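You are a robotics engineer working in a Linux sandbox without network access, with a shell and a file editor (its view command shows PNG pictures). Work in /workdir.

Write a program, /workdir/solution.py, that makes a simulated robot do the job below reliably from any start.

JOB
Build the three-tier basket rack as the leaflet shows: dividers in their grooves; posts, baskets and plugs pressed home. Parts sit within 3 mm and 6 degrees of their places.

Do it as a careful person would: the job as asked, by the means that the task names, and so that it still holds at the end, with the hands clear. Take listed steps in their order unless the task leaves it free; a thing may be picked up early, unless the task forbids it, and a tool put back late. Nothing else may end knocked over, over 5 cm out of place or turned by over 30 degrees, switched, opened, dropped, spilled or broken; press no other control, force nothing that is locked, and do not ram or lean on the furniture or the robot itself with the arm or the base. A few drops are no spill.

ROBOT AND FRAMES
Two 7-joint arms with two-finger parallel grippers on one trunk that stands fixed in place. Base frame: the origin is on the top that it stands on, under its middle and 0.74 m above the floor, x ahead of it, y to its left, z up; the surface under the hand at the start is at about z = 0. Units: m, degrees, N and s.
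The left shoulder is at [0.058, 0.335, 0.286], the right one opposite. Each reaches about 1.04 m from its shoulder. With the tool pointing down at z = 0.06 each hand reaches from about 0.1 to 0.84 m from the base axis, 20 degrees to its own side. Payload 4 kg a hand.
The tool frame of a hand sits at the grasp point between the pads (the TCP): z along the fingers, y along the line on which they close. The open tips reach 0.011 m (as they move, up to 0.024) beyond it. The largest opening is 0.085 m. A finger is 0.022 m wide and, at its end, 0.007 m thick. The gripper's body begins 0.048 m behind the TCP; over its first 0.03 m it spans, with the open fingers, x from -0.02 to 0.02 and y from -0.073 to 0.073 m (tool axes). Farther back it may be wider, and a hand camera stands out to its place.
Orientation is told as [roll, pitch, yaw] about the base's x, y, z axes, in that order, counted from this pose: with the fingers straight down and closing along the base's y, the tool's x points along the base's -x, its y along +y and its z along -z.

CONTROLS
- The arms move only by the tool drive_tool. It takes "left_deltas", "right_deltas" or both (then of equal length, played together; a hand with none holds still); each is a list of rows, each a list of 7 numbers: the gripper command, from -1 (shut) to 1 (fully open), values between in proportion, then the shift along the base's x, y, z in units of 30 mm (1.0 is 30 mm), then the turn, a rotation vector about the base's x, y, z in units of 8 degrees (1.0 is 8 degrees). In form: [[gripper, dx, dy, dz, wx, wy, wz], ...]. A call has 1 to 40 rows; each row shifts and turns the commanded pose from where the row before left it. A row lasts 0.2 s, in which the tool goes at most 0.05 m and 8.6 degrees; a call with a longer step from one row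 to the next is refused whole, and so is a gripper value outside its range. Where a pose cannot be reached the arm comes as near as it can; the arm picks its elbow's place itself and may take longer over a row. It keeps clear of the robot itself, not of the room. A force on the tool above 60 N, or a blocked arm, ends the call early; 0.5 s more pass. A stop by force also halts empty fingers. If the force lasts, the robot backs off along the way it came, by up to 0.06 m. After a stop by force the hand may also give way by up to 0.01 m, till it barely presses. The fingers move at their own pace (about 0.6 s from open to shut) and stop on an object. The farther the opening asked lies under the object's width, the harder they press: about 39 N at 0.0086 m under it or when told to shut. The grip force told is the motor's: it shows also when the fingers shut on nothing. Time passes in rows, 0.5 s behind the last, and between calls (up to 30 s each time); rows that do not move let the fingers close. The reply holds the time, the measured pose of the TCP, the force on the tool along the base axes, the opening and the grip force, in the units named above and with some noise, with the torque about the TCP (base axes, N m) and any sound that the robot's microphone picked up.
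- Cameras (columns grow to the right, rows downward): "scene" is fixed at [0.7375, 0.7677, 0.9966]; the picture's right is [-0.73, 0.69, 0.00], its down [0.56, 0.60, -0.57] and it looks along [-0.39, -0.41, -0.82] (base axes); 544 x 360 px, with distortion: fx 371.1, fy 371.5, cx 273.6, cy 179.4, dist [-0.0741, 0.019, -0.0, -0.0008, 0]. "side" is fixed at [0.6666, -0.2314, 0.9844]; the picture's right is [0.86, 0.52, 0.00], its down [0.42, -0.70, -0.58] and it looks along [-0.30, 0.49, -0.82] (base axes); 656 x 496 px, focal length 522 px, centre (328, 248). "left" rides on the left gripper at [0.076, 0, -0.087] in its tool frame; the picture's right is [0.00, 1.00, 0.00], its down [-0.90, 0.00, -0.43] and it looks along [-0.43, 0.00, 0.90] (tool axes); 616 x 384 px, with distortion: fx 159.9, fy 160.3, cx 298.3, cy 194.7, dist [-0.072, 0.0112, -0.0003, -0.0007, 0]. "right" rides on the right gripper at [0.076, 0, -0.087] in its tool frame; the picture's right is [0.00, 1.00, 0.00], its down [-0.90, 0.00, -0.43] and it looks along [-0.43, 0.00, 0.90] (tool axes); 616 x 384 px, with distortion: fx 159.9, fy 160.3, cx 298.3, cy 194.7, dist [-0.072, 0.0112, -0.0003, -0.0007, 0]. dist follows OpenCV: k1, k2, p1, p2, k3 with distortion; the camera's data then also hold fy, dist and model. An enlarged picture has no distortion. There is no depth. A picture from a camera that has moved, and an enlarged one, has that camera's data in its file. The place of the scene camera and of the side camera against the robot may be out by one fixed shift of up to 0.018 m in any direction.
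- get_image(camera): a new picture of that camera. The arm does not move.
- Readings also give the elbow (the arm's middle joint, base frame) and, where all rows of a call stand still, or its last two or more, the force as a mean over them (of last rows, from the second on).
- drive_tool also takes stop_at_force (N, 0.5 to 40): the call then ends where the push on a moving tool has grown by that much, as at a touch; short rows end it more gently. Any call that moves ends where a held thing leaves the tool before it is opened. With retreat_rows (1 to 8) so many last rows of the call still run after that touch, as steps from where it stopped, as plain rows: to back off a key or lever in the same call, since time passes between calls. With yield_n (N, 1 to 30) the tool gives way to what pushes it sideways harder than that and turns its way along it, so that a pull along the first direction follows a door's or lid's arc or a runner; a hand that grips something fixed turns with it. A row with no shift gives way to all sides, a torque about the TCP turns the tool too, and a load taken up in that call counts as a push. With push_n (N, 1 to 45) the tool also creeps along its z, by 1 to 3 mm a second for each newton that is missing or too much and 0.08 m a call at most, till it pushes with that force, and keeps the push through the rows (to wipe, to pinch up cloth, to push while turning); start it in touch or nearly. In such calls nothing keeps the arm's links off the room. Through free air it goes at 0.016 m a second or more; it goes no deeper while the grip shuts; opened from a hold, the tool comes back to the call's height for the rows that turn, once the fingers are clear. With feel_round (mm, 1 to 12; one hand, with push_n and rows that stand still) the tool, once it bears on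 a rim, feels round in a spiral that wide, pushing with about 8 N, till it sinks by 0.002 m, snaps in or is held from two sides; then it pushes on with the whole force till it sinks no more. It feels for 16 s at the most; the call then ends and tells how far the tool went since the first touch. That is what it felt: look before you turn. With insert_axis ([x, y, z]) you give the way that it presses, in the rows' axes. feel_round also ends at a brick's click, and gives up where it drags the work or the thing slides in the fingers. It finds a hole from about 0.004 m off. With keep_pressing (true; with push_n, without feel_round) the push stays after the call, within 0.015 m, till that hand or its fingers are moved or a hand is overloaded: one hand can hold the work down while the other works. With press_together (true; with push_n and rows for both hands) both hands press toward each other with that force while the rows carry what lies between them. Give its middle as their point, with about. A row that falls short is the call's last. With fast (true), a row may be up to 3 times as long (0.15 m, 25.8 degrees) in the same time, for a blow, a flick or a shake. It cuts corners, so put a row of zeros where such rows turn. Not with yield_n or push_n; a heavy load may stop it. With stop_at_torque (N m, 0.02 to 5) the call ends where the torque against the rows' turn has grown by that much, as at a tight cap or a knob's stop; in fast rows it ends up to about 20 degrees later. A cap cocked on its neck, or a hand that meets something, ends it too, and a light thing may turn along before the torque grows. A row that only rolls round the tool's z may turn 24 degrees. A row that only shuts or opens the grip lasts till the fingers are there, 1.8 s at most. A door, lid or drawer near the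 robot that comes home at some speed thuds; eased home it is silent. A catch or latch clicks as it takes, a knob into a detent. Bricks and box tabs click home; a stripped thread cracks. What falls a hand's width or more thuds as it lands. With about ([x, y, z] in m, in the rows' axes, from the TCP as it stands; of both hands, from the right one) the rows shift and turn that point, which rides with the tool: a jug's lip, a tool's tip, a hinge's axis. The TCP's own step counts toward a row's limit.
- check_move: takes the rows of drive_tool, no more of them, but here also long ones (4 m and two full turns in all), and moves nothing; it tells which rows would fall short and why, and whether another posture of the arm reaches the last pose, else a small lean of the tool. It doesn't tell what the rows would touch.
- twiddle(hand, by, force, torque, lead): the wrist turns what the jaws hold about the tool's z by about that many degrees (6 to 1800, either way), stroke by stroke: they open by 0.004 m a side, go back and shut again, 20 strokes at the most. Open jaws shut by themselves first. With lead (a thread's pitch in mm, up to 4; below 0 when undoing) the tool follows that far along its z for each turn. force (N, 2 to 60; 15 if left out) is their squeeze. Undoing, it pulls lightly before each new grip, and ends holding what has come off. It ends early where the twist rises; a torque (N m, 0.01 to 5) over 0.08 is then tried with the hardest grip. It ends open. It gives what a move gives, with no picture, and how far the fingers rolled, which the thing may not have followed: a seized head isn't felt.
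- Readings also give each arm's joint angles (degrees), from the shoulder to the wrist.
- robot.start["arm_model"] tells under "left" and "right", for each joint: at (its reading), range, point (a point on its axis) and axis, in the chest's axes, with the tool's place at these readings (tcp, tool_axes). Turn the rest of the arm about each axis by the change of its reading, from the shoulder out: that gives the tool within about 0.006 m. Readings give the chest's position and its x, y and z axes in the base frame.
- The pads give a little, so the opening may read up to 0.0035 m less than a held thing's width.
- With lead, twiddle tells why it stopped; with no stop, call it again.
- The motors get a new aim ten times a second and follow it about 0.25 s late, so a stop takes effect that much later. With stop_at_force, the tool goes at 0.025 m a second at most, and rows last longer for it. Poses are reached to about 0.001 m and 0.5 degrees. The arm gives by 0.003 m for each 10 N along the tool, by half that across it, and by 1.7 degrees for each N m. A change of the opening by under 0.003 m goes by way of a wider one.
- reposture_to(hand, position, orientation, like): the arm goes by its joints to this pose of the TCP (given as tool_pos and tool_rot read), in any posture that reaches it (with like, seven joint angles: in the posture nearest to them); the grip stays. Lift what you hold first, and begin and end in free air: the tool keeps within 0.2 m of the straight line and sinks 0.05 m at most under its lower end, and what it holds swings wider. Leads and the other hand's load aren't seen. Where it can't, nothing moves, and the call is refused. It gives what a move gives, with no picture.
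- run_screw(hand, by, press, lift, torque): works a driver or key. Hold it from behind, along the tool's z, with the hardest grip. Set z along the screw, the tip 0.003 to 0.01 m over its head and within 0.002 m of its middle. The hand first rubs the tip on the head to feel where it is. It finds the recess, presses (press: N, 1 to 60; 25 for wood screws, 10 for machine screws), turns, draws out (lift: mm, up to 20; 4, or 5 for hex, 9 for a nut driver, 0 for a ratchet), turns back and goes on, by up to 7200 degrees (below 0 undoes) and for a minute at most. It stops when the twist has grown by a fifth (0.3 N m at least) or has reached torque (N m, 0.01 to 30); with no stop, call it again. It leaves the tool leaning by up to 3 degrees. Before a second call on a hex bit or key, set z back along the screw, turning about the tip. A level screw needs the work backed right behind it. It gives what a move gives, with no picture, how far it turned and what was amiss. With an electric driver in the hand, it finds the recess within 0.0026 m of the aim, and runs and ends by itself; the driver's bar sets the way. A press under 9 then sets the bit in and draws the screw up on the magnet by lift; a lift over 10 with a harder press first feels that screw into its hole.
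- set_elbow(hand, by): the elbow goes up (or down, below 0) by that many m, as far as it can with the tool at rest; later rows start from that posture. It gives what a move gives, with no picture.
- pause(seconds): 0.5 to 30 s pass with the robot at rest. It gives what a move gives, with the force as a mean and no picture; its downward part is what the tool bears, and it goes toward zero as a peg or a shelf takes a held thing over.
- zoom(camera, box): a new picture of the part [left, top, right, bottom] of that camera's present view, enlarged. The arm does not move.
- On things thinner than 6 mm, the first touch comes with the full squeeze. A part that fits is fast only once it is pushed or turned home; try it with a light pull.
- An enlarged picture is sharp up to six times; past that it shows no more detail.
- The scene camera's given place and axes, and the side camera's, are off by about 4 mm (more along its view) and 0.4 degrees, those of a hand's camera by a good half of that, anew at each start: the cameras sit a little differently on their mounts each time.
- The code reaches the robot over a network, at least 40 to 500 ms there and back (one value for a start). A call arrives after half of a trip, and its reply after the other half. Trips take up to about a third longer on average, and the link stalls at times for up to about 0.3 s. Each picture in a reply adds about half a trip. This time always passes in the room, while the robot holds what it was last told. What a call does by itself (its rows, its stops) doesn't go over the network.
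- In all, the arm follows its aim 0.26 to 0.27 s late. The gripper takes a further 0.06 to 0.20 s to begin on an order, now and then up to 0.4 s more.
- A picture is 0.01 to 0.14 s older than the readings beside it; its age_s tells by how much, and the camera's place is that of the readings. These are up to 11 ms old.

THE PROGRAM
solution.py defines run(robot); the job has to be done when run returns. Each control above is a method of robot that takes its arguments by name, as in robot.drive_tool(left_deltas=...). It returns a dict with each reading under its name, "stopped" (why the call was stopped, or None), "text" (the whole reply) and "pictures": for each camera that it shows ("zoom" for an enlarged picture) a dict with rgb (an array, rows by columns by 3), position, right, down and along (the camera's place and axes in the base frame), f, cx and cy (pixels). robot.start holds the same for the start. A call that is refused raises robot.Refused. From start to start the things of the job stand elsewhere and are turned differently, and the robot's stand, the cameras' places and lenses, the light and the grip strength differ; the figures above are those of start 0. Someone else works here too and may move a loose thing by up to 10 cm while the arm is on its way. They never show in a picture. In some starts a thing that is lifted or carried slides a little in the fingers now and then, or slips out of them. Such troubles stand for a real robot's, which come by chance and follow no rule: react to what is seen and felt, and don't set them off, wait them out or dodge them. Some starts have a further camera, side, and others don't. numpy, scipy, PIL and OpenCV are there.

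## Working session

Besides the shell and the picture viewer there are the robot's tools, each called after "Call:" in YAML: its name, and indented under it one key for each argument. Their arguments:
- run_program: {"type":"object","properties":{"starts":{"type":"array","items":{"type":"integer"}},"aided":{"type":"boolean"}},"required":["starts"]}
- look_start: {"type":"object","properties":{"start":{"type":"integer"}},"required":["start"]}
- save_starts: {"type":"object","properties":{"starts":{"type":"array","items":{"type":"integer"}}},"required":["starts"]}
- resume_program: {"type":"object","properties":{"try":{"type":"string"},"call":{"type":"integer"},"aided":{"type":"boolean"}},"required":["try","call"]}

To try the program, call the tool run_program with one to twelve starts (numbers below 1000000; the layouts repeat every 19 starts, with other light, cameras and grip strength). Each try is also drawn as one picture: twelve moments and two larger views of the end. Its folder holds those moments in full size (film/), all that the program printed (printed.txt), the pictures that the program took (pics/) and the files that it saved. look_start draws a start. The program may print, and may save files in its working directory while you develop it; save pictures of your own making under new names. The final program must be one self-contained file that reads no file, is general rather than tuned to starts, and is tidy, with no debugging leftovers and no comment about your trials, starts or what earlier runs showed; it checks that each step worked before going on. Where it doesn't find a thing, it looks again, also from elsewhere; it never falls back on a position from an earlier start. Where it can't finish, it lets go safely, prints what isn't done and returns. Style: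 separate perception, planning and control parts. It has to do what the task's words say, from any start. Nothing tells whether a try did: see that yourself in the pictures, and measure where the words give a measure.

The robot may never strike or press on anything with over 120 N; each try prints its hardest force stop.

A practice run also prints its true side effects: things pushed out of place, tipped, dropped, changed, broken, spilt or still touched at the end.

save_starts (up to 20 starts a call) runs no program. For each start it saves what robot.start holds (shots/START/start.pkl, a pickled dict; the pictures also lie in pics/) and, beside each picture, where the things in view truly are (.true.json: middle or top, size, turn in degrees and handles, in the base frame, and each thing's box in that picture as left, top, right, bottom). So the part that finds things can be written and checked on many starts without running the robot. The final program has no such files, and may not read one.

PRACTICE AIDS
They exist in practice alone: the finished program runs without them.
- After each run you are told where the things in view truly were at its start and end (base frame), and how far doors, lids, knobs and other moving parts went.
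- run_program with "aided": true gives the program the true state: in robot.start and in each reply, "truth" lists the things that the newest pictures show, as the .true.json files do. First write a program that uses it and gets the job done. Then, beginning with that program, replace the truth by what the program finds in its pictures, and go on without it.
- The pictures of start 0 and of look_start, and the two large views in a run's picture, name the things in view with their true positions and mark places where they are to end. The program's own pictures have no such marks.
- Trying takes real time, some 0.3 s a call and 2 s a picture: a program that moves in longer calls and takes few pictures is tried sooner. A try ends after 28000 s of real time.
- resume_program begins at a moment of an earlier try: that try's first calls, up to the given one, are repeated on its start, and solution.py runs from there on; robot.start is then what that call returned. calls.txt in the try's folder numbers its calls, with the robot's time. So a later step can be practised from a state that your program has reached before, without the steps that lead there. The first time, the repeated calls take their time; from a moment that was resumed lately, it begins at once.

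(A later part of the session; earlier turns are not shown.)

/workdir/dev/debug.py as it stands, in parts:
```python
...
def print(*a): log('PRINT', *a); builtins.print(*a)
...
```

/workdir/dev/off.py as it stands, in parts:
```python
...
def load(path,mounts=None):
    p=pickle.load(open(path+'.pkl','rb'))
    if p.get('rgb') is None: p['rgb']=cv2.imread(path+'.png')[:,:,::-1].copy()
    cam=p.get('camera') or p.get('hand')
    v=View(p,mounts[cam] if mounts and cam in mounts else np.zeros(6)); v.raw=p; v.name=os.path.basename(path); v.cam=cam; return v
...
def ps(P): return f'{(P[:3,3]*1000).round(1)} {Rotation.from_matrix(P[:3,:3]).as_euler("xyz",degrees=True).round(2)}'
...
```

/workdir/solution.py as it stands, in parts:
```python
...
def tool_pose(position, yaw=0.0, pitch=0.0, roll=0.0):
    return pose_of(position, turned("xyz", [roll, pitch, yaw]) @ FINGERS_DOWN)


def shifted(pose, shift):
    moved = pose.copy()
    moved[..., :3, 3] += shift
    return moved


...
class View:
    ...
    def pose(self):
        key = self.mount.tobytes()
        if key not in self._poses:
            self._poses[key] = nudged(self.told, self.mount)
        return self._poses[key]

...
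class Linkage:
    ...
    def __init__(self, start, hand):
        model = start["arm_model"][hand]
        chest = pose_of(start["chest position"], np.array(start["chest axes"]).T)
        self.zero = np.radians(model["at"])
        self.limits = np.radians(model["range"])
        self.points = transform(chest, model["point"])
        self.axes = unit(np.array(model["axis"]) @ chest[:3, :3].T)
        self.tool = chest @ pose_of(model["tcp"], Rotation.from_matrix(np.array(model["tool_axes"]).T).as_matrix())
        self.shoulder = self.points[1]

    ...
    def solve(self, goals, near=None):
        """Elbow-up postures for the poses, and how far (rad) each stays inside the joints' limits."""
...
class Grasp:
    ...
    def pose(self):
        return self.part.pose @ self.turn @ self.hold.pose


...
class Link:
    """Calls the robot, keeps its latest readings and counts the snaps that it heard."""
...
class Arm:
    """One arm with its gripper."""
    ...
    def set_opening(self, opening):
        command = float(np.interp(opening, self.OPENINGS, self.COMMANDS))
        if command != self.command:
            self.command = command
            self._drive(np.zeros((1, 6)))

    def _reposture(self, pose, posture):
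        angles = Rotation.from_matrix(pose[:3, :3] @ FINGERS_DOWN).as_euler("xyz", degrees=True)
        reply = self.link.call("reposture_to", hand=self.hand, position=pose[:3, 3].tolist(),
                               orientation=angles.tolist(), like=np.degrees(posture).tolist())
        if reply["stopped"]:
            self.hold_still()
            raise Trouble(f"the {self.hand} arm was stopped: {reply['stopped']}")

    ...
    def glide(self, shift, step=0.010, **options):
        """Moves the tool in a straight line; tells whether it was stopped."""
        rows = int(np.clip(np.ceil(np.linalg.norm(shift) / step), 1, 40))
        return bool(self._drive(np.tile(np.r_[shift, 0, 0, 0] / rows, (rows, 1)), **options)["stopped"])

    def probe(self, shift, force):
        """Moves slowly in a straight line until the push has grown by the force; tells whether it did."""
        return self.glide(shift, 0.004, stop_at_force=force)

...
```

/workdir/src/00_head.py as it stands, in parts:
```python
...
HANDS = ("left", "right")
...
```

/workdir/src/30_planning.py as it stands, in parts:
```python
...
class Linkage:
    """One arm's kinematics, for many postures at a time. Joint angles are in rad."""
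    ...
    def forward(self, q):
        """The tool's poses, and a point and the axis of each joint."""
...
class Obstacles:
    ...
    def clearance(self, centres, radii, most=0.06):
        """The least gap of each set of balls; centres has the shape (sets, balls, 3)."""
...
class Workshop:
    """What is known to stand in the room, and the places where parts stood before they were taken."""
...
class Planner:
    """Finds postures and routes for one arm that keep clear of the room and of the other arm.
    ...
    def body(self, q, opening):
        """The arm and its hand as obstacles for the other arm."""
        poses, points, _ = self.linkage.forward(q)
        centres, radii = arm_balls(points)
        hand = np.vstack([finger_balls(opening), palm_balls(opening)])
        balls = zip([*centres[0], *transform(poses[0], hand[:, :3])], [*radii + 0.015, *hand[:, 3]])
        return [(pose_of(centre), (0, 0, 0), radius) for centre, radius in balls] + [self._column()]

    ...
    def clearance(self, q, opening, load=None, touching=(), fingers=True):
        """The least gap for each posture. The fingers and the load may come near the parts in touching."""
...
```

```bash
cd /workdir && sed -n '585,640p' runs/018_start34/log.txt | cut -c1-280; echo; sed -n '680,745p' runs/018_start23/log.txt | cut -c1-380
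```

```text
#328 zoom left bring
  @sight_basket yellow 41 [218.9 298.6 282.3] [  0.2  -0.2 -90.6] d=[ 0.4  1.1 -0. ] [ 0.  -0.  -0.2] (0.2s)
  @bring seat [283.7 188.  295.3] [-0.2  0.2 89.4] (1.0s)
#329 t=763.1 l repos err=[-0.1 -0.4 -0.3] dq=0.3 -> [0.2836, 0.1855, 0.3274] [-0.3, -17.9, 89.4] F[0.0, 0.3, 0.0] T[0.04, -0.01, 0.01] w=0.0203 
#330 t=764.9 l drive g=-1.00 d=[  0.    0.  -25.5] stop=4 -> [0.2833, 0.1864, 0.3143] [-0.2, -18.0, 89.4] F[-0.6, 0.5, -3.1] T[0.02, 0.01, 0.01] w=0.02 STOP:stopped in row 6 (left hand): the force on the tool changed by as much as was asked; the c
#331 t=766.8 l drive g=-1.00 d=[0. 0. 0.] push=14 -> [0.2842, 0.1856, 0.3091] [-0.7, -17.7, 89.5] F[-0.4, 1.3, 12.9] T[0.0, 0.03, -0.03] w=0.02 
      >> heard: snap
  @entered plug True at [ 0.7 -0.3 -1.1]
#332 t=768.3 l drive g=-0.05 d=[0. 0. 0.]  -> [0.2843, 0.1856, 0.3094] [-0.6, -17.7, 89.5] F[-0.7, -1.2, -0.2] T[0.02, -0.03, 0.0] w=0.04 
#333 t=770.0 l drive g=-0.05 d=[ 0.  0. 50.]  -> [0.2817, 0.1861, 0.3531] [-0.3, -18.0, 89.4] F[0.4, -0.7, 0.5] T[0.02, -0.01, -0.02] w=0.04 
  @choose_grasp ===== plug [0.3813 0.3749 0.035 ] left hold 0.00 passing=False cost 0.69 (1.7s)
#334 t=773.3 l repos err=[ 0.3  0.2 -0.3] dq=0.8 -> [0.3483, 0.1418, 0.353] [-0.2, -18.1, 89.4] F[0.4, 0.5, 0.3] T[-0.02, 0.0, 0.03] w=0.04 
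#335 t=775.7 l repos err=[ 0.   0.2 -0.2] dq=0.6 -> [0.4058, 0.2454, 0.2065] [1.8, -7.9, 108.6] F[0.0, -0.1, 0.5] T[-0.01, 0.03, 0.0] w=0.04 
#336 t=778.1 l repos err=[-0.   0.1 -0.5] dq=1.1 -> [0.3813, 0.375, 0.0977] [0.3, 0.0, 135.0] F[-0.4, -0.1, -0.1] T[-0.01, 0.01, -0.02] w=0.04 
#337 zoom left confirm
  @search plug 0.94@[380, 376, 24] (0.2s)
  @search plug 0.59@[380, 376, 32] (0.1s)
  @confirm True [380.3 375.9  35.2] [0. 0. 0.] (0.4s)
#338 t=779.7 l repos err=[ 0.3 -0.  -0.2] dq=0.3 -> [0.3806, 0.3759, 0.0982] [0.2, 0.0, 135.0] F[0.0, 0.2, -0.2] T[0.0, 0.02, 0.0] w=0.04 
#339 t=783.0 l drive g=-0.05 d=[ -0.3   0.  -49.8] stop=6 -> [0.3806, 0.3764, 0.0486] [0.2, 0.0, 135.0] F[0.1, 0.0, -0.4] T[-0.01, -0.01, -0.02] w=0.04 
#340 t=784.2 l drive g=-1.00 d=[0. 0. 0.]  -> [0.3802, 0.3765, 0.0484] [0.2, 0.0, 135.0] F[-0.4, 0.2, 0.3] T[0.02, 0.01, 0.01] w=0.0207 
#341 t=787.5 l drive g=-1.00 d=[ 0.  0. 50.] stop=12 -> [0.3805, 0.3764, 0.0981] [0.2, 0.0, 135.0] F[0.1, -0.2, 0.6] T[-0.01, -0.04, 0.0] w=0.0207 
#342 t=791.4 l repos err=[ 0.1 -0.2  0.4] dq=1.5 -> [0.362, 0.433, 0.3582] [0.1, 0.4, 104.7] F[-0.7, -0.3, 0.7] T[0.05, 0.03, -0.01] w=0.0207 
#343 t=792.8 l repos err=[-0.2  0.2  0.2] dq=1.3 -> [0.2856, 0.4087, 0.358] [-0.2, 0.2, 104.7] F[0.3, -0.6, 0.3] T[-0.04, -0.05, -0.01] w=0.0 
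      >> heard: thud
PRINT plug on the yellow basket: the plug slipped from the fingers
#344 t=793.9 l repos err=[  3.6   8.  -62.7] dq=30.8 -> [0.2855, 0.4087, 0.3578] [-0.2, 0.2, 104.7] F[-0.6, 0.7, 0.2] T[-0.01, 0.02, 0.03] w=0.0 STOP:stopped (left hand): the held thing left the tool; the commanded pose is now the measured 
      >> heard: thud, thud
#345 t=795.1 l drive g=-1.00 d=[0. 0. 0.]  -> [0.2855, 0.4087, 0.3578] [-0.2, 0.2, 104.7] F[0.5, -0.5, -0.1] T[-0.03, 0.01, 0.0] w=0.0 
PRINT plug on the yellow basket: the left arm was stopped: stopped (left hand): the held thing left the tool; the commanded pose is now the measured one
  @choose_grasp ===== plug [0.3413 0.0976 0.0351] left hold 0.00 passing=False cost 0.91 (1.0s)
#346 t=797.5 l drive g=-0.05 d=[0. 0. 0.]  -> [0.2855, 0.4087, 0.3578] [-0.2, 0.2, 104.7] F[0.0, 0.1, -0.4] T[-0.03, -0.03, 0.02] w=0.04 
#347 t=799.5 l repos err=[ 0.2 -0.5 -0.7] dq=3.2 -> [0.406, 0.4082, 0.3576] [-0.1, 0.2, 104.6] F[-0.1, -0.9, -0.3] T[-0.01, 0.04, -0.03] w=0.04 
#348 t=802.7 l repos err=[-0.4 -0.  -0.2] dq=1.2 -> [0.3409, 0.0976, 0.0981] [0.0, -0.1, 60.0] F[-0.7, -0.1, -0.6] T[0.0, 0.0, 0.01] w=0.04 
#349 zoom left confirm
      TRUE domed plug [1.51, 0.354, -0.73] yaw 81.0 tilt 90
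  @search plug 0.93@[340, 99, 24] (0.2s)
  @search plug 0.57@[339, 99, 33] (0.1s)
  @confirm True [339.6  99.4  35.3] [0. 0. 0.] (0.4s)
#350 t=804.3 l repos err=[0.3 0.  0.5] dq=0.3 -> [0.3399, 0.0994, 0.099] [0.0, -0.1, 60.1] F[0.0, 0.3, 0.1] T[-0.02, 0.01, 0.03] w=0.04 
#351 t=807.6 l drive g=-0.05 d=[ -0.3  -0.  -50.5] stop=6 -> [0.3394, 0.0991, 0.0476] [0.0, -0.1, 60.1] F[0.5, -0.9, 0.6] T[-0.04, 0.0, -0.01] w=0.04 
#352 t=808.8 l drive g=-1.00 d=[0. 0. 0.]  -> [0.3394, 0.0991, 0.0475] [0.0, -0.1, 60.1] F[-0.6, 0.3, 0.2] T[-0.01, 0.0, 0.0] w=0.0199 
#353 t=812.1 l drive g=-1.00 d=[ 0.  0. 50.] stop=12 -> [0.3392, 0.1, 0.0967] [0.0, -0.1, 60.1] F[-0.4, 0.4, -0.6] T[-0.02, 0.0, 0.0] w=0.0199 
#354 t=814.6 l repos err=[ 0.1 -0.4  0.3] dq=1.3 -> [0.3388, 0.0992, 0.2073] [0.0, -0.1, 60.1] F[0.0, -0.4, 0.5] T[0.01, -0.02, -0.03] w=0.0199 
#355 t=817.8 l repos err=[0.4 0.5 0.1] dq=1.7 -> [0.1521, 0.1895, 0.3572] [-0.2, 0.3, 89.3] F[-0.1, -0.7, -0.1] T[0.02, 0.01, 0.0] w=0.0199 
#356 zoom left bring
  @sight_basket yellow 42 [218.  298.1 282.2] [  0.2  -0.2 -90.4] d=[ 0.5 -0.9 -0.1] [-0.  -0.   0.2] (0.1s)
  @bring seat [151.2 188.6 294.9] [-0.2  0.2 89.6] (0.8s)
#357 t=819.4 l repos err=[ 0.3 -0.4  0.1] dq=0.9 -> [0.1515, 0.1879, 0.3246] [-0.3, 0.3, 89.7] F[-0.4, 0.2, -0.6] T[0.0, 0.05, -0.01] w=0.0199 
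#358 t=821.2 l drive g=-1.00 d=[  0.    0.  -25.5] stop=4 -> [0.1511, 0.1889, 0.312] [-0.3, 0.2, 89.7] F[-0.6, 0.5, -2.8] T[0.02, 0.01, 0.01] w=0.0199 STOP:stopped in row 5 (left hand): the force on the tool changed by as much as was asked; the c
#359 t=823.0 l drive g=-1.00 d=[0. 0. 0.] push=14 -> [0.1512, 0.1882, 0.307] [-0.4, 0.6, 89.7] F[-0.7, 1.3, 15.0] T[0.03, 0.06, 0.03] w=0.0199 
      >> heard: snap
  @entered plug True at [ 0.1 -0.2 -0. ]
#360 t=825.1 l drive g=-0.05 d=[0. 0. 0.]  -> [0.1513, 0.1886, 0.3073] [-0.4, 0.5, 89.7] F[-0.4, 0.3, 1.0] T[0.02, -0.01, 0.03] w=0.0406 
#361 t=826.8 l drive g=-0.05 d=[ 0.  0. 50.]  -> [0.1506, 0.1901, 0.3514] [-0.1, 0.3, 89.7] F[-1.0, 0.1, -0.9] T[-0.01, -0.03, -0.01] w=0.0406 
  @choose_grasp ===== plug [0.4874 0.0088 0.023 ] left hold 0.00 passing=False cost 1.00 (2.9s)

      TRUE yellow basket [0.218, 0.301, 0.258] yaw 90.0 tilt 0
      TRUE short post [0.284, 0.411, 0.218] yaw 90.0 tilt 0
      TRUE short post [0.284, 0.191, 0.218] yaw 135.0 tilt 0
      TRUE domed plug [0.284, 0.191, 0.283] yaw 103.0 tilt 0
  @search plug 0.53@[477, 242, 11] (0.2s)
  @search plug 0.77@[475, 244, 14] (0.1s)
  @confirm False [475.1 243.8  23. ] [0. 0. 0.] (0.3s)
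PRINT plug on the yellow basket: the plug is not where it was seen
#386 t=921.3 l repos err=[ 0.3  0.1 -0.1] dq=1.7 -> [0.4955, 0.2617, 0.261] [0.0, -12.0, -140.1] F[0.7, -0.2, 0.2] T[0.02, 0.01, -0.02] w=0.041 
#387 zoom left _shots
  @search plug 0.60@[477, 246, 12] 0.40@[396, 259, 21] (3.6s)
#388 t=927.9 l repos err=[-0.1  0.4  0.1] dq=2.1 -> [0.4765, 0.2456, 0.1403] [0.0, -20.0, -80.1] F[-0.8, -0.6, -0.4] T[-0.02, -0.02, 0.01] w=0.041 
#389 zoom left _examine
#390 t=933.1 l repos err=[ 0.  -0.1  0.3] dq=4.7 -> [0.4777, 0.2451, 0.1405] [-0.1, -20.0, -19.9] F[1.1, -0.4, -0.2] T[-0.01, -0.01, -0.01] w=0.041 
#391 zoom left _examine
#392 t=945.1 l repos err=[ 0.1 -0.4 -0.1] dq=0.4 -> [0.4689, 0.1947, 0.2368] [-0.2, -19.9, 80.2] F[0.0, -0.5, 0.6] T[0.01, 0.02, 0.02] w=0.041 
#393 zoom left _examine
  @pin_down plug 0.63 [475.4 244.    2.1] [-179.8    0.4    1.8] mid [475.5 243.9  13.6] lean 180 from [477. 246.  12.] lean 0 (16.4s)
  @find plug [475.4 244.    2.1] [-179.8    0.4    1.8] (20.9s)
  @choose_grasp ===== plug [0.4754 0.244  0.0021] left hold 2.00 passing=True cost 2.27 (0.7s)
#394 t=963.6 l drive g=-0.36 d=[0. 0. 0.]  -> [0.469, 0.1947, 0.2367] [-0.2, -19.9, 80.2] F[0.2, 0.6, -0.1] T[0.01, 0.03, -0.01] w=0.0267 
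#395 t=966.0 l repos err=[-0.3  0.3 -0.6] dq=0.6 -> [0.4758, 0.244, 0.0895] [0.6, -0.1, 77.0] F[-0.7, 0.5, -0.1] T[0.0, 0.0, -0.03] w=0.0267 
#396 t=966.9 l repos err=[-0.1  0.1 -0.2] dq=0.2 -> [0.476, 0.2438, 0.0899] [0.5, -0.1, 77.0] F[-0.2, -0.7, 0.1] T[0.0, -0.01, -0.01] w=0.0267 
#397 t=970.1 l drive g=-0.36 d=[ -0.3   0.  -49.8] stop=6 -> [0.4757, 0.2431, 0.0411] [0.5, -0.1, 77.0] F[-0.4, -0.2, -0.5] T[-0.04, 0.01, 0.03] w=0.0267 
#398 t=971.1 l repos err=[ 0.  -0.4 -0.3] dq=0.3 -> [0.4757, 0.2434, 0.0398] [0.5, -0.1, 77.0] F[0.6, -0.3, -0.4] T[0.0, -0.04, -0.03] w=0.0267 
#399 t=972.1 l drive g=-1.00 d=[0. 0. 0.]  -> [0.4756, 0.2434, 0.0399] [0.5, -0.1, 77.0] F[0.1, 0.1, 0.5] T[0.0, 0.04, 0.0] w=0.0134 
#400 t=975.4 l drive g=-1.00 d=[ 0.4 -0.1 50. ] stop=12 -> [0.4758, 0.2438, 0.0896] [0.5, -0.1, 77.0] F[0.2, 0.4, 0.1] T[0.0, -0.03, -0.01] w=0.0134 
  @plan_offer [418.7 156.3 280.5] [-174.7   73.1   97.6] (2.3s)
#401 t=981.9 l repos err=[-0.2  0.   0.5] dq=0.7 -> [0.3618, 0.1995, 0.135] [33.3, -16.2, 171.2] F[0.7, 0.3, 0.2] T[-0.02, -0.02, 0.02] w=0.0134 
#402 t=986.0 l repos err=[0.  0.1 0.4] dq=0.5 -> [0.4187, 0.1564, 0.2809] [-4.4, -73.3, -83.2] F[0.6, 0.6, 0.0] T[-0.01, 0.0, -0.03] w=0.0134 
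#403 zoom left measure_load
#404 t=989.7 r repos err=[0.  0.2 0.2] dq=2.9 -> [0.4011, -0.1878, 0.3888] [19.9, -14.7, -56.7] F[0.1, -0.1, -0.8] T[0.01, 0.01, 0.01] w=0.085 
#405 t=992.9 r repos err=[-0.2  0.1  0.5] dq=1.7 -> [0.3192, 0.0451, 0.44] [0.0, -46.8, 40.0] F[0.7, -1.1, 0.6] T[0.04, -0.01, 0.01] w=0.085 
#406 zoom right _side_view
  @best plug 0.56 [419.8 120.8 270. ] [-175.6   73.3   96.8] d=[ 0.7 -0.2 -0.5] [ 0.  0. -0.] foot=[-0.3  0.7 -0.5] (0.5s)
#407 t=996.7 r drive g=-0.05 d=[0. 0. 0.]  -> [0.3195, 0.0449, 0.4398] [0.1, -46.8, 39.8] F[0.2, 0.4, -0.3] T[0.02, -0.01, 0.03] w=0.0404 
#408 t=999.9 r repos err=[ 0.5 -0.2 -0.4] dq=0.3 -> [0.2143, -0.0408, 0.21] [-4.6, 14.0, -23.0] F[0.6, 0.0, 0.2] T[-0.01, -0.01, 0.0] w=0.0404 
#409 t=1003.0 r repos err=[-0.  -0.2  0.1] dq=1.9 -> [0.1589, 0.0419, 0.2356] [-68.5, 26.4, -111.0] F[0.3, -0.2, 0.5] T[0.01, 0.01, 0.04] w=0.0404 
#410 reposture_to REFUSED reposture_to was refused: it found no way there; nothing moved {'hand': 'right', 'position': [0.4221480385607222, 0.0602877395362411, 0.25186954803573824], 'orientation': [-107.33899798999629, -15.616302398870364, -172.99723155989264], 'like': [14.001486830373, 62.92906827868283, 0.0, 115.22372090406154, -102.31927165784647, 106.29171464313987, 71.7975
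PRINT plug on the yellow basket: reposture_to was refused: it found no way there; nothing moved
#411 t=1005.5 r repos err=[ 0.3 -0.6  0.3] dq=0.8 -> [0.2693, -0.1144, 0.2816] [-37.5, 10.7, -110.5] F[0.3, -0.2, 0.2] T[0.01, -0.02, -0.02] w=0.0404 
#412 t=1007.8 r repos err=[-0.2  0.   0.5] dq=0.3 -> [0.3298, -0.33, 0.3805] [0.0, 0.0, -139.8] F[1.1, -0.3, 0.4] T[0.03, 0.01, -0.04] w=0.0404 
  @plan_offer [419.  155.5 280.8] [-174.7   73.2   97.6] (2.9s)
#413 t=1011.5 l repos err=[ 0.2 -0.1 -0.1] dq=0.4 -> [0.4192, 0.1554, 0.2807] [-5.2, -72.9, -82.5] F[-0.1, 0.9, -0.2] T[-0.04, -0.02, 0.0] w=0.0134 
#414 zoom left measure_load
#415 t=1015.3 r repos err=[ 0.1 -0.   0.1] dq=4.9 -> [0.4008, -0.1889, 0.3883] [19.7, -14.9, -56.8] F[0.0, -1.5, -0.3] T[0.03, -0.02, 0.01] w=0.0404 
#416 t=1018.5 r repos err=[-0.5  0.5 -0.2] dq=1.2 -> [0.3191, 0.0453, 0.4387] [0.1, -47.1, 39.9] F[0.3, 0.2, 0.2] T[0.0, -0.03, 0.03] w=0.0404 
#417 zoom right _side_view
  @best plug 0.51 [420.2 120.2 269.6] [-174.8   72.9   97.5] d=[ 0.2  0.  -0.2] [-0.  0. -0.] foot=[-0.   0.2 -0.2] (0.5s)
#418 t=1023.8 r repos err=[-0.3 -0.6 -0.5] dq=1.8 -> [0.213, -0.0434, 0.2082] [-2.5, 14.5, -13.0] F[0.2, 0.6, -1.3] T[-0.02, 0.01, -0.01] w=0.0404 
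#419 t=1026.9 r repos err=[ 0.7 -0.1 -0.2] dq=0.8 -> [0.1576, 0.0409, 0.2344] [-63.7, 44.3, -101.7] F[0.1, 0.4, 0.5] T[0.02, 0.04, 0.01] w=0.0404 
#420 reposture_to REFUSED reposture_to was refused: it found no way there; nothing moved {'hand': 'right', 'position': [0.4224004516985124, 0.059792965339915044, 0.2510453064301173], 'orientation': [-107.51580056682555, 12.801131326529458, 178.0576755091668], 'like': [14.032907663299373, 63.35247823026555, 0.0, 115.14608442411989, -102.403072438769, 106.74776837461083, 101.8701
PRINT plug on the yellow basket: reposture_to was refused: it found no way there; nothing moved
#421 t=1029.7 r repos err=[0.1 0.2 0.2] dq=0.1 -> [0.267, -0.1142, 0.2807] [-36.4, 16.3, -102.4] F[0.1, 0.2, -0.5] T[0.0, -0.02, 0.01] w=0.0404 
#422 t=1032.4 r repos err=[ 0.1 -0.1 -0.2] dq=0.5 -> [0.3301, -0.3301, 0.3798] [-0.1, 0.3, -140.1] F[0.8, -0.1, -0.3] T[0.01, 0.02, -0.02] w=0.0404 
#423 t=1035.0 l repos err=[ 0.6 -0.5  0.2] dq=0.8 -> [0.3637, 0.1985, 0.1344] [-3.5, -36.0, -115.4] F[0.5, -0.6, -0.4] T[0.05, -0.02, 0.01] w=0.0134 
#424 t=1037.7 l repos err=[-0.1  0.   0.2] dq=0.9 -> [0.4754, 0.2436, 0.0892] [-0.1, -0.2, -148.4] F[-0.2, 0.1, 0.8] T[0.02, 0.0, -0.07] w=0.0134 
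#425 t=1038.8 l repos err=[-0.2 -0.2 -0.7] dq=0.4 -> [0.4753, 0.2434, 0.0558] [-0.1, -0.2, -148.3] F[-0.4, 0.3, -0.5] T[-0.03, 0.0, -0.01] w=0.0134 
#426 t=1040.8 l drive g=-1.00 d=[  0.    0.  -25.5] stop=4 -> [0.4767, 0.2437, 0.0398] [-0.1, -0.2, -148.3] F[0.3, -1.3, 0.7] T[-0.02, 0.02, -0.02] w=0.0134 STOP:stopped in row 7 (left hand): the force on the tool changed by as much as was asked; the c
#427 t=1042.2 l drive g=-0.36 d=[0. 0. 0.]  -> [0.4768, 0.2437, 0.0397] [-0.1, -0.2, -148.4] F[-0.3, 0.0, 0.0] T[0.02, 0.0, 0.01] w=0.0274 
#428 t=1043.8 l drive g=-0.36 d=[ 0.  0. 50.]  -> [0.4754, 0.2436, 0.0888] [-0.1, -0.2, -148.3] F[0.2, -0.1, 0.2] T[-0.02, 0.01, 0.04] w=0.0274 
PRINT plug on the yellow basket: the plug was put down
#429 t=1046.9 l repos err=[ 0.4 -0.5  0. ] dq=1.2 -> [0.4959, 0.2613, 0.2611] [-0.2, -11.9, -139.9] F[-0.6, -0.2, 0.1] T[-0.02, 0.01, 0.02] w=0.0274 
#430 zoom left _shots
  @search plug 0.60@[478, 247, 12] 0.42@[400, 262, 22] (3.9s)
#431 t=1053.8 l repos err=[-0.   0.2 -0.1] dq=2.3 -> [0.4775, 0.2459, 0.1401] [0.1, -19.9, -80.0] F[-0.6, 0.4, -0.4] T[0.0, 0.01, 0.03] w=0.0274 
```

```bash
cd /workdir && cat dev/off.py | head -60; ls runs/018_start23 | head -5; ls runs/018_start23 | grep -v "^c0" ; sed -n '405,412p' runs/018_start23/calls.txt | cut -c1-400; grep -h "REFUSED" runs/*/log.txt | cut -c1-150 | sort | uniq -c | sort -rn | head
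```

```text
"""offline helpers"""
import glob,os,pickle,sys,time
exec(''.join(open(f).read() for f in sorted(glob.glob('/workdir/src/*.py'))))
sys.path.insert(0,'/workdir/tmp'); from mont import mont
np.set_printoptions(suppress=True,precision=4,linewidth=170)
def load(path,mounts=None):
    p=pickle.load(open(path+'.pkl','rb'))
    if p.get('rgb') is None: p['rgb']=cv2.imread(path+'.png')[:,:,::-1].copy()
    cam=p.get('camera') or p.get('hand')
    v=View(p,mounts[cam] if mounts and cam in mounts else np.zeros(6)); v.raw=p; v.name=os.path.basename(path); v.cam=cam; return v
def draw(v,pts,col=(255,0,0),im=None,s=2,px=False):
    if im is None: im=cv2.resize(v.rgb[:,:,::-1],None,fx=s,fy=s,interpolation=cv2.INTER_CUBIC)
    for u in (pts if px else v.project(pts)).reshape(-1,2):
        if np.abs(u).max()<5000: cv2.circle(im,(int((u[0]+.5)*s),int((u[1]+.5)*s)),1,col[::-1],-1)
    return im
def ps(P): return f'{(P[:3,3]*1000).round(1)} {Rotation.from_matrix(P[:3,:3]).as_euler("xyz",degrees=True).round(2)}'
def tool(v,h=None):
    R=v.raw['readings']; h=h or v.cam; r,p,y=R[h+'_tool_rot']; return tool_pose(R[h+'_tool_pos'],y,p,r),R[h+'_grip_width']
def views(run,tags=None):
    out=[]
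    for d in sorted(glob.glob('/workdir/runs/'+run)):
        mp=[f for f in (d+'/mounts2.pk',d+'/mounts.pk') if os.path.exists(f)]; M=pickle.load(open(mp[0],'rb')) if mp else None
        for f in sorted(glob.glob(d+'/c*.pkl')):
            if tags and pickle.load(open(f,'rb'))['tag'] not in tags: continue
            v=load(f[:-4],M); v.path=f[:-4]; v.tag=v.raw['tag']; v.run=d.split('start')[-1]; v.truth=v.raw['readings'].get('truth') or []
            for h in HANDS:
                T,w=tool(v,h)
                for c in hand_screens(w):
                    if h==v.cam: v.hide(transform(T,c))
            out.append(v)
    return out
def tpose(t):
    k=[k for k in HEIGHT if k in t['name']][0]; return level_pose(np.array(t['centre'])+(0,0,HEIGHT[k]/2),t['yaw']-90*(k=='divider'))
def show(v,kind,P,im=None,col=(255,0,0),s=2,n=200): return draw(v,outline(v,kind,P,n)[:,0],col,im,s)
def cropto(v,im,pts,s=2,size=(380,380),label=''):
    u=v.project(pts)*s; c=(u.min(0)+u.max(0))/2; h=max(np.ptp(u,axis=0).max()*0.6,40)
    A=np.array([[size[0]/2/h,0,size[0]/2-c[0]*size[0]/2/h],[0,size[0]/2/h,size[1]/2-c[1]*size[0]/2/h]]); o=cv2.warpAffine(im,A,size); cv2.putText(o,label,(4,14),0,0.45,(0,0,255),1); return o
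def sheet(ims,cols=4):
    ims=list(ims)
    while len(ims)%cols: ims.append(ims[0]*0)
    cv2.imwrite('/workdir/tmp/m.png',np.vstack([np.hstack(ims[i:i+cols]) for i in range(0,len(ims),cols)]))
c0003.pkl
c0003.png
c0005.pkl
c0005.png
c0009.pkl
calls.txt
film
film.png
log.txt
mounts.pk
pics
printed.txt
solution.py
405 992.9 s reposture_to
406 993.0 s zoom
407 996.7 s drive_tool
408 999.9 s reposture_to
409 1003.0 s reposture_to
410 1005.5 s reposture_to
411 1007.8 s reposture_to
412 1011.5 s reposture_to
      1 #593 reposture_to REFUSED reposture_to was refused: it found no way there; nothing moved {'hand': 'right', 'position': [0.39432779408024127, -0.080166
      1 #540 reposture_to REFUSED reposture_to was refused: it found no way there; nothing moved {'hand': 'right', 'position': [0.4223091192788204, 0.05937128
      1 #530 reposture_to REFUSED reposture_to was refused: it found no way there; nothing moved {'hand': 'right', 'position': [0.4218713621983256, 0.06025216
      1 #500 reposture_to REFUSED reposture_to was refused: it found no way there; nothing moved {'hand': 'right', 'position': [0.4220097616984222, 0.05957143
      1 #490 reposture_to REFUSED reposture_to was refused: it found no way there; nothing moved {'hand': 'right', 'position': [0.4221571969228074, 0.06022837
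      1 #460 reposture_to REFUSED reposture_to was refused: it found no way there; nothing moved {'hand': 'right', 'position': [0.4224996138923069, 0.05931794
      1 #450 reposture_to REFUSED reposture_to was refused: it found no way there; nothing moved {'hand': 'right', 'position': [0.4217066305735092, 0.06040530
      1 #420 reposture_to REFUSED reposture_to was refused: it found no way there; nothing moved {'hand': 'right', 'position': [0.4224004516985124, 0.05979296
      1 #410 reposture_to REFUSED reposture_to was refused: it found no way there; nothing moved {'hand': 'right', 'position': [0.4221480385607222, 0.06028773
```

```bash
cd /workdir && cat dev/fake.py | head -150; cat dev/ed.py
```

```text
"""dry run of the job with an ideal robot and given perception: python dev/fake.py 0,1,2"""
import sys,os,pickle,numpy as np,time,glob,json
os.makedirs('/workdir/tmp/fake',exist_ok=True); os.chdir('/workdir/tmp/fake')
SRC=''.join(open(f).read() for f in sorted(glob.glob('/workdir/src/*.py')))
exec(SRC+''.join(open('/workdir/dev/'+f).read() for f in os.environ.get('EXTRA','').split()))
class Fake:
    class Refused(Exception): pass
    def __init__(s,n):
        s.start=pickle.load(open(f'/workdir/shots/{n}/start.pkl','rb')); s.r=dict(s.start); s.r['text']=''; s.L={h:Linkage(s.start,h) for h in HANDS}
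        s.q={h:np.radians(s.start[h+'_joint angles']) for h in HANDS}; s.width={h:0 for h in HANDS}; s.far=0; s.high=0; s.pics=0
    def out(s,h):
        P=s.L[h].forward(s.q[h])[0][0]
        s.r[h+'_tool_pos']=P[:3,3].round(4).tolist(); s.r[h+'_tool_rot']=Rotation.from_matrix(P[:3,:3]@FINGERS_DOWN).as_euler('xyz',degrees=True).round(1).tolist(); s.r[h+'_joint angles']=np.degrees(s.q[h]).round(1).tolist()
        if B and B[0].loaded_arm: s.far=max(s.far,P[0,3]); s.high=max(s.high,P[2,3])
        return dict(s.r,pictures={})
    def reposture_to(s,hand,position,orientation,like):
        s.r['text']=''; s.r['stopped']=None; s.r['t']+=0.8+0.052*np.abs(np.array(like)-np.degrees(s.q[hand])).max(); s.q[hand]=np.radians(like); return s.out(hand)
    def drive_tool(s,left_deltas=None,right_deltas=None,**kw):
        h='left' if left_deltas else 'right'; rows=np.array(left_deltas or right_deltas); P=s.L[h].forward(s.q[h])[0][0]
        d=rows[:,1:4].sum(0)*0.03; s.r['stopped']=None; arm=B[0].station.arms[h]
        if kw.get('stop_at_force') in (3,4) and d[2]<0: d[2]+=0.008 if kw['stop_at_force']==4 else 0.004; s.r['stopped']='force'
        if kw.get('stop_at_force')==2.5: d*=0.75
        P[:3,3]+=d; s.q[h]=s.L[h].solve(P,near=s.q[h])[0][0]; s.r['t']+=0.2*len(rows)+0.7
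        s.r['text']='heard: snap' if 'push_n' in kw else ''
        s.r[h+'_grip_width']=max(s.width[h],float(np.interp(rows[-1,0],Arm.COMMANDS,Arm.OPENINGS)))
        if rows[-1,0]>-1 and s.held.get(h): s.width[h]=0
        s.held[h]=rows[-1,0]==-1 and s.width[h]>0
        return s.out(h)
    held={}
    def zoom(s,camera,box):
        s.pics+=1; p=dict(s.start['pictures'][camera]); p['rgb']=p['rgb']*0; return dict(s.r,pictures={'zoom':p})
B=[]
def truth(n):
    T={}
    for f in glob.glob(f'/workdir/shots/{n}/pics/*.true.json'):
        j=json.load(open(f))
        for t in (j if isinstance(j,list) else next(v for v in j.values() if isinstance(v,list))): T[t['name'],tuple(t['centre'])]=t
    return list(T.values())
def setup(n,R,plugs):
    T=truth(n); dx=0.05*(n==12)
    def tp(t):
        k=[k for k in HEIGHT if k in t['name']][0]; return level_pose(np.array(t['centre'])+(0,0,HEIGHT[k]/2),t['yaw']-90*(k=='divider'))
    def nb(s,colour,views):
        t=[t for t in T if colour in t['name']]
        if colour=='blue': s.workshop.add(Part('basket',s._calibrate(level_pose((0.218+dx,0.3,BLUE_TOP),90)),'blue',True))
        else: s.workshop.add(Part('basket',tp(t[0]) if t else level_pose((0.218+dx,0.62,0.06),90),colour))
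    def note(s,kind,fits):
        P={'post':[level_pose((x+dx,y,0.1195)) for x in (.35,.415) for y in (-.105,-.059,-.013,.033)],'divider':[level_pose((.385+dx,y,.061)) for y in (.55,.595,.64,.685)],
           'plug':([tp(t) for t in T if 'plug' in t['name']]+[level_pose(p) for p in plugs])[:4]}[kind]
        rng=np.random.default_rng(n)
        for i,p in enumerate(P):
            s.workshop.add(Part(kind,p))
            if FALL and i%2==0:
                while True:
                    q=shifted(lying(kind,BOARD)[-rng.integers(1,18)*(1 if kind=='plug' else 2) if i else -1],(rng.uniform(.12,.46),rng.uniform(-.1,.6),0))
                    if len(s.workshop.near(middle_of(kind,q),0.03 if kind=='plug' else 0.06))==1: break
                [x for x in s.workshop.parts if x.kind==kind][-1].pose=q
    globals()['search']=lambda *a,**k: []
    Scout.inspect=lambda s,kind,c,seat: seat
    def fd(s,kind,c,place,seats): print('FIND',kind); return None
    Scout.find=fd
    Scout._note_basket=nb; Scout._note=note
    Scout.confirm=lambda s,h,p: True
    Scout.measure_basket=lambda *a,**k: None
    Scout.measure_load=lambda *a,**k: None
    def cal(s,pose):
        for hand in HANDS:
            s.station.use(hand)
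            for wrist, distance, slant in ((-100, 0.20, 10), (-30, 0.27, 45), (35, 0.32, 8), (100, 0.22, 30)):
                if not s.station.look(hand, transform(pose, BASKET_HULL), distance, slant, wrist=wrist): print('no calib look',hand,wrist)
        return pose
    Scout._calibrate=cal
    Matcher.best=lambda s,*a: Fit(s._pose(np.zeros(6)),1,1)
    Builder.__init__=lambda s,r,o=INIT: (o(s,r),B.insert(0,s))[0]
    def cg(s,*a,o=CG,**k):
        t=time.time(); r=o(s,*a,**k); pass
        if V: print(f"t={R.r['t']:.0f} {r[1].part.name} {r[1].part.pose[:3,3].round(3)} {r[0]} hold {r[1].hold.cost:.2f} cost {r[1].cost:.2f} ({time.time()-t:.1f}s) far {R.far:.2f} high {R.high:.2f}"); R.far=R.high=0
        R.costs.append(f'{r[0][0]}{r[1].cost:.1f}'); return r
    Builder.choose_grasp=cg
    def gr(s,arm,grasp,o=GR):
        R.width[arm.hand]=grasp.hold.width; return o(s,arm,grasp)
    Builder.grip=gr
    def pr(s,*a,o=PR,**k): o(s,*a,**k); return 0
    Builder.press=pr
INIT,CG,PR,GR=Builder.__init__,Builder.choose_grasp,Builder.press,Builder.grip
FALL=os.environ.get('FALL')
if __name__=='__main__':
  V=len(sys.argv)>2
  for n in eval(f'[{sys.argv[1]}]'):
    R=Fake(n); R.costs=[]; B.clear(); setup(n,R,[(0.171,0.147,0.035),(0.488,-0.151,0.023),(0.323,0.308,0.035),(0.49,0.437,0.023)])
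    t=time.time(); run(R); print(n,' '.join(R.costs),f"sim {R.r['t']:.0f} wall {time.time()-t:.0f} pics {R.pics} far {R.far:.2f}")
def edit(path,*pairs):
    path='/workdir/'+path; s=open(path).read()
    for old,new in pairs:
        if isinstance(old,tuple):
            i=s.index(old[0]); old=s[i:s.index(old[1],i+1)] if old[1] else s[i:]
        assert old in s,(path,old); s=s.replace(old,new,1)
    open(path,'w').write(s)
```

```bash
cd /workdir && grep -l REFUSED runs/*/log.txt; grep -B3 -h "#593 reposture_to REFUSED" runs/*/log.txt | cut -c1-520; cat > tmp/refuse.py <<'E'
exec(open('/workdir/dev/off.py').read())
import re,ast
st=pickle.load(open('/workdir/shots/4/start.pkl','rb'))
L={h:Linkage(st,h) for h in HANDS}
p=pickle.load(open('/workdir/runs/018_start23/c0406.pkl','rb'))['readings']
q0=np.radians(p['right_joint angles']); ql=np.radians(p['left_joint angles'])
goal=np.radians([14.001486830373, 62.92906827868283, 0.0, 115.22372090406154, -102.31927165784647, 106.29171464313987, 71.7975])
print(np.degrees(q0),np.degrees(ql))
W=Workshop(); pl=Planner(L['right'],W); pl.other_arm=Planner(L['left'],W).body(ql,0.013)
for s in np.linspace(0,1,19):
    q=q0+(goal-q0)*s
    P,pts,_=L['right'].forward(q); print(round(s,2),ps(P[0]),'wrist',pts[0,5].round(3),'clear',pl.clearance(q[None],0.04).round(3))
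print(np.degrees(L['right'].limits))
E
python tmp/refuse.py
```

```text
runs/016_start17/log.txt
runs/018_start23/log.txt
      >> stops so far: 1
#592 t=2522.2 r drive g=-0.27 d=[  8.1  47.  -15.9] stop=6 -> [0.3932, -0.0794, 0.2934] [70.4, -13.5, -5.2] F[0.6, 0.0, 0.3] T[-0.04, -0.02, 0.04] w=0.0312 
      >> stops so far: 1
#593 reposture_to REFUSED reposture_to was refused: it found no way there; nothing moved {'hand': 'right', 'position': [0.39432779408024127, -0.08016647461819762, 0.2929545061648146], 'orientation': [70.29809858896017, -13.352168597674117, -5.204328059856464], 'like': [-9.423078081446722, 21.21109733828979, -2.0, 133.44489320290165, -83.30275928598519, 71.09760399198483, -102.69980626911732]}
[ 67.5  -8.8  -1.3 107.9  31.3  42.3 135. ] [-19.4  31.2   0.3 120.3 -67.   83.5 -28.5]
0.0 [319.7  45.2 439.9] [ 179.99   46.87 -140.08] wrist [ 0.147 -0.1    0.652] clear [0.06]
0.06 [318.1  28.  383.7] [ 174.56   36.52 -152.47] wrist [ 0.169 -0.083  0.631] clear [0.06]
0.11 [308.3   9.3 333.3] [ 172.46   25.76 -162.8 ] wrist [ 0.193 -0.069  0.61 ] clear [0.06]
0.17 [291.1  -8.9 290. ] [ 172.7    15.02 -172.33] wrist [ 0.218 -0.058  0.587] clear [0.06]
0.22 [268.3 -24.3 254.8] [174.83   4.62 178.15] wrist [ 0.243 -0.051  0.562] clear [0.06]
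0.28 [241.7 -35.3 228.1] [178.75  -5.17 168.1 ] wrist [ 0.268 -0.048  0.536] clear [0.06]
0.33 [213.8 -40.7 210.2] [-175.5   -14.01  157.05] wrist [ 0.292 -0.048  0.51 ] clear [0.06]
0.39 [187.4 -39.6 200.6] [-167.78  -21.53  144.62] wrist [ 0.316 -0.051  0.482] clear [0.06]
0.44 [165.1 -32.  198.3] [-158.08  -27.26  130.61] wrist [ 0.338 -0.057  0.453] clear [0.06]
0.5 [149.2 -18.5 202.3] [-146.69  -30.76  115.23] wrist [ 0.359 -0.066  0.424] clear [0.056]
0.56 [142.   -0.5 210.9] [-134.41  -31.72   99.15] wrist [ 0.378 -0.078  0.395] clear [0.047]
0.61 [144.9  20.5 222.5] [-122.28  -30.16   83.38] wrist [ 0.395 -0.092  0.365] clear [0.051]
0.67 [158.7  42.1 235.2] [-111.23  -26.4    68.77] wrist [ 0.409 -0.109  0.336] clear [0.06]
0.72 [183.4  62.  247.3] [-101.68  -20.98   55.68] wrist [ 0.421 -0.128  0.306] clear [0.06]
0.78 [218.5  77.8 257.2] [-93.65 -14.42  44.08] wrist [ 0.43  -0.148  0.276] clear [0.06]
0.83 [262.2  87.2 263.4] [-86.94  -7.17  33.72] wrist [ 0.435 -0.169  0.247] clear [0.059]
0.89 [312.5  88.2 264.9] [-81.33   0.42  24.27] wrist [ 0.438 -0.191  0.218] clear [0.06]
0.94 [366.7  79.6 261.1] [-76.61   8.08  15.45] wrist [ 0.437 -0.213  0.19 ] clear [0.046]
1.0 [421.9  60.4 251.7] [-72.67  15.61   7.01] wrist [ 0.433 -0.236  0.163] clear [0.055]
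[[-175.  175.]
 [-126.  126.]
 [-175.  175.]
 [   2.  145.]
 [-175.  175.]
 [-117.  117.]
 [-175.  175.]]
```

```bash
cd /workdir && cat > tmp/exp_refuse.py <<'E'

def run(robot):
    link = Link(robot); W = Workshop()
    link.readings.setdefault("arm_model", MODEL["arm_model"])
    for k in ("chest position", "chest axes"): link.readings.setdefault(k, MODEL[k])
    arm = Arm(link, "right", W); arm.command = -0.05
    above = tool_pose((0.42214, 0.06029, 0.25187), -172.997, -15.616, -107.339)
    like = np.radians([14.0, 62.93, 0.0, 115.22, -102.32, 106.29, 71.8])
    z = above[:3, 2]
    print('left', link.readings['left_tool_pos'], link.readings['left_tool_rot'])
    def go(r):
        P = shifted(above, (0.05 - r) * z); q = arm.linkage.solve(P, near=like)[0][0]
        try: arm._reposture(P, q); print('ok', r, arm.pose[:3, 3], np.degrees(arm.posture).round(1)); return True
        except Trouble as t: print('refused', r, t); return False
    for r in (0.05, 0.06, 0.07, 0.08, 0.10, 0.12, 0.15):
        if go(r): break
    else:
        q = arm.posture + (like - arm.posture) * 0.5
        try: arm._reposture(arm.linkage.forward(q)[0][0], q); print('half ok')
        except Trouble as t: print('half refused', t)
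        for r in (0.05, 0.06, 0.07, 0.08, 0.10, 0.12, 0.15):
            if go(r): break
    while r > 0.011:
        r -= 0.01
        if not go(r): break
    goal = shifted(above, 0.05 * z)
    print(arm.probe((goal - arm.pose)[:3, 3], 6), (goal - arm.pose)[:3, 3] * 1000, link.readings['text'][-300:])
    arm.glide((goal - arm.pose)[:3, 3]); print((goal - arm.pose)[:3, 3] * 1000)
    arm.set_opening(0); print(arm.opening, arm.force)
    robot.get_image(camera='scene')
E
python - <<'E'
import pickle,glob
st=pickle.load(open('/workdir/shots/4/start.pkl','rb'))
M={k:st[k] for k in ('arm_model','chest position','chest axes')}
import numpy as np
def cv(o):
    if isinstance(o,dict): return {k:cv(v) for k,v in o.items()}
    if isinstance(o,(list,tuple,np.ndarray)): return [cv(v) for v in o]
    return float(o) if isinstance(o,(np.floating,)) else o
src=''.join(open(f).read() for f in sorted(glob.glob('/workdir/src/*.py')))
open('/workdir/solution.py','w').write(src+'\nMODEL='+repr(cv(M))+'\n'+open('/workdir/tmp/exp_refuse.py').read())
E
```

```text
(no output)
```

Call:
resume_program:
  try: "018_start23"
  call: 409
  aided: true

```text
start 23: the program ran to its end; ended at 1012 s after 20 calls; force stops 0; side effects: desk cap is still touched; picture: runs/019_start23/film.png
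truly, at the start (base frame, m): grey divider middle [0.385, 0.55, 0.037], turned 90.0 degrees; grey divider middle [0.385, 0.595, 0.037], turned 90.0 degrees; grey divider middle [0.385, 0.64, 0.037], turned 90.0 degrees; grey divider middle [0.385, 0.685, 0.037], turned 90.0 degrees; pink basket middle [0.218, -0.12, 0.036], turned 107.0 degrees; yellow basket middle [0.218, 0.605, 0.036], turned 90.0 degrees; short post middle [0.415, -0.105, 0.067], turned 90.0 degrees; short post middle [0.415, -0.059, 0.067], turned 90.0 degrees; short post middle [0.415, -0.013, 0.067], turned 90.0 degrees; short post middle [0.415, 0.033, 0.067], turned 90.0 degrees; short post middle [0.35, -0.105, 0.067], turned 90.0 degrees; short post middle [0.35, -0.059, 0.067], turned 90.0 degrees; short post middle [0.35, -0.013, 0.067], turned 90.0 degrees; short post middle [0.35, 0.033, 0.067], turned 90.0 degrees; domed plug middle [0.349, 0.227, 0.024], turned 164.0 degrees; domed plug middle [0.397, 0.314, 0.024], turned -44.0 degrees
truly, at the end (base frame, m): grey divider middle [0.22, 0.302, 0.157], turned 90.0 degrees; grey divider middle [0.218, 0.261, 0.052], turned 90.0 degrees; grey divider middle [0.219, 0.341, 0.052], turned 90.0 degrees; grey divider middle [0.219, 0.301, 0.262], turned 90.0 degrees; pink basket middle [0.218, 0.301, 0.153], turned 90.0 degrees; yellow basket middle [0.218, 0.301, 0.258], turned 90.0 degrees; short post middle [0.152, 0.411, 0.113], turned 60.0 degrees; short post middle [0.152, 0.411, 0.218], turned 165.0 degrees; short post middle [0.284, 0.411, 0.218], turned 90.0 degrees; short post middle [0.152, 0.191, 0.218], turned 119.0 degrees; short post middle [0.284, 0.191, 0.113], turned 150.0 degrees; short post middle [0.284, 0.411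, 0.113], turned -166.0 degrees; short post middle [0.152, 0.191, 0.113], turned 134.0 degrees; short post middle [0.284, 0.191, 0.218], turned 135.0 degrees; domed plug middle [0.284, 0.191, 0.283], turned 103.0 degrees; domed plug middle [0.284, 0.411, 0.283], turned 31.0 degrees
left [0.4185, 0.1565, 0.2806] [-5.7, -73.1, -82.3]
refused 0.05 reposture_to was refused: it found no way there; nothing moved
refused 0.06 reposture_to was refused: it found no way there; nothing moved
refused 0.07 reposture_to was refused: it found no way there; nothing moved
refused 0.08 reposture_to was refused: it found no way there; nothing moved
refused 0.1 reposture_to was refused: it found no way there; nothing moved
refused 0.12 reposture_to was refused: it found no way there; nothing moved
refused 0.15 reposture_to was refused: it found no way there; nothing moved
half ok
refused 0.05 reposture_to was refused: it found no way there; nothing moved
refused 0.06 reposture_to was refused: it found no way there; nothing moved
refused 0.07 reposture_to was refused: it found no way there; nothing moved
refused 0.08 reposture_to was refused: it found no way there; nothing moved
refused 0.1 reposture_to was refused: it found no way there; nothing moved
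refused 0.12 reposture_to was refused: it found no way there; nothing moved
refused 0.15 reposture_to was refused: it found no way there; nothing moved
refused 0.13999999999999999 reposture_to was refused: it found no way there; nothing moved
False [-1.39772895  1.15090314 -1.87880831] : 0.0403
right_grasp_force: 0.1
right_joint angles: [17.7, 60.2, -1.6, 80.3, -78.7, 101.1, 58.2]
right_elbow: [0.41, -0.2231, 0.4937]
right joints allow a turn about the tool's z of: [230.0, -120.0]
chest position: [0.0001, 0.0, 0.2857]
chest axes: [[1.0, 0.0, 0.0], [0.0, 1.0, 0.0], [0.0, 0.0, 1.0]]
[-0.49772895 -0.34909686 -0.57880831]
0.021 [ 0.1 -1.5  2.3]
```

```bash
cd /workdir; grep -rl "desk" shots/*/pics/*.json runs/*/log.txt runs/*/printed.txt start0 2>/dev/null | head; grep -n "search plug\|    plug\|===== plug\|entered plug" runs/018_start23/log.txt | cut -c1-200 | head -40
```

```text
76:  @search plug 0.31@[353, -77, 23] (1.3s)
77:  @search plug 0.89@[397, 315, 24] 0.85@[475, 244, 11] 0.84@[346, 227, 12] 0.38@[398, 111, 24] 0.34@[357, 48, 24] 0.30@[396, 156, 12] (1.4s)
78:  @search plug 0.77@[329, 507, 11] 0.66@[344, 218, 11] 0.61@[394, 307, 11] 0.46@[475, 243, 12] (1.5s)
79:  @search plug 0.57@[328, 499, 11] 0.36@[97, 693, 23] 0.35@[90, 770, 12] 0.34@[424, 664, 12] 0.34@[85, 745, 12] 0.32@[88, 721, 11] 0.31@[102, 788, 24] (1.5s)
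80:  @search plug  (1.5s)
81:  @search plug 0.81@[350, 229, 24] 0.77@[398, 316, 24] 0.47@[477, 244, 12] 0.34@[403, 109, 24] 0.30@[350, -80, 11] (1.6s)
82:  @search plug 0.96@[397, 314, 23] 0.87@[333, 507, 24] 0.85@[474, 244, 11] 0.75@[345, 226, 11] 0.31@[87, 358, 23] (1.5s)
83:  @search plug 0.77@[328, 506, 11] 0.32@[435, 695, 12] 0.32@[85, 489, 12] 0.31@[99, 476, 23] (1.3s)
144:    plug [397.4 314.6  35. ] [0. 0. 0.]
145:    plug [475.1 243.8  23. ] [0. 0. 0.]
146:    plug [344.8 225.5  23. ] [0. 0. 0.]
147:    plug [328.1 506.   23. ] [0. 0. 0.]
596:  @choose_grasp ===== plug [0.3448 0.2255 0.023 ] left hold 1.50 passing=False cost 2.28 (2.1s)
601:  @search plug 0.83@[349, 227, 24] (0.2s)
602:  @search plug 0.42@[349, 227, 33] (0.1s)
620:  @entered plug True at [ 1.1 -0.7 -0.9]
623:  @choose_grasp ===== plug [0.3974 0.3146 0.035 ] left hold 0.00 passing=False cost 0.68 (1.3s)
631:  @search plug 0.94@[396, 315, 24] (0.2s)
632:  @search plug 0.57@[396, 314, 33] (0.1s)
648:  @entered plug True at [ 1.8  0.1 -0.3]
651:  @choose_grasp ===== plug [0.3281 0.506  0.023 ] left hold 0.00 passing=False cost 0.82 (2.6s)
656:  @search plug 0.92@[333, 507, 24] (0.2s)
657:  @search plug 0.53@[333, 507, 32] (0.1s)
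672:  @entered plug True at [-0.   0.2  0.1]
675:  @choose_grasp ===== plug [0.4751 0.2438 0.023 ] left hold 0.00 passing=False cost 0.79 (0.7s)
684:  @search plug 0.53@[477, 242, 11] (0.2s)
685:  @search plug 0.77@[475, 244, 14] (0.1s)
690:  @search plug 0.60@[477, 246, 12] 0.40@[396, 259, 21] (3.6s)
699:  @choose_grasp ===== plug [0.4754 0.244  0.0021] left hold 2.00 passing=True cost 2.27 (0.7s)
744:  @search plug 0.60@[478, 247, 12] 0.42@[400, 262, 22] (3.9s)
753:  @choose_grasp ===== plug [0.476  0.2444 0.0021] left hold 2.00 passing=True cost 2.27 (1.1s)
795:  @search plug 0.61@[477, 247, 11] 0.39@[397, 259, 22] (4.0s)
804:  @choose_grasp ===== plug [0.4758 0.2454 0.0023] left hold 2.00 passing=True cost 2.27 (1.2s)
846:  @search plug 0.61@[476, 247, 12] 0.37@[397, 260, 22] (5.7s)
855:  @choose_grasp ===== plug [0.4765 0.2463 0.0023] left hold 2.00 passing=True cost 2.27 (1.1s)
```

```bash
cd /workdir && dev/mm 3 1 runs/018_start23/c0385.png runs/018_start23/c0387.png runs/018_start23/c0389.png runs/018_start23/c0391.png runs/018_start23/c0393.png runs/018_start23/c0406.png; ls runs/018_start23/c03[5-9]*.png
```

```text
runs/018_start23/c0355.png
runs/018_start23/c0362.png
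runs/018_start23/c0370.png
runs/018_start23/c0377.png
runs/018_start23/c0385.png
runs/018_start23/c0387.png
runs/018_start23/c0389.png
runs/018_start23/c0391.png
runs/018_start23/c0393.png
```

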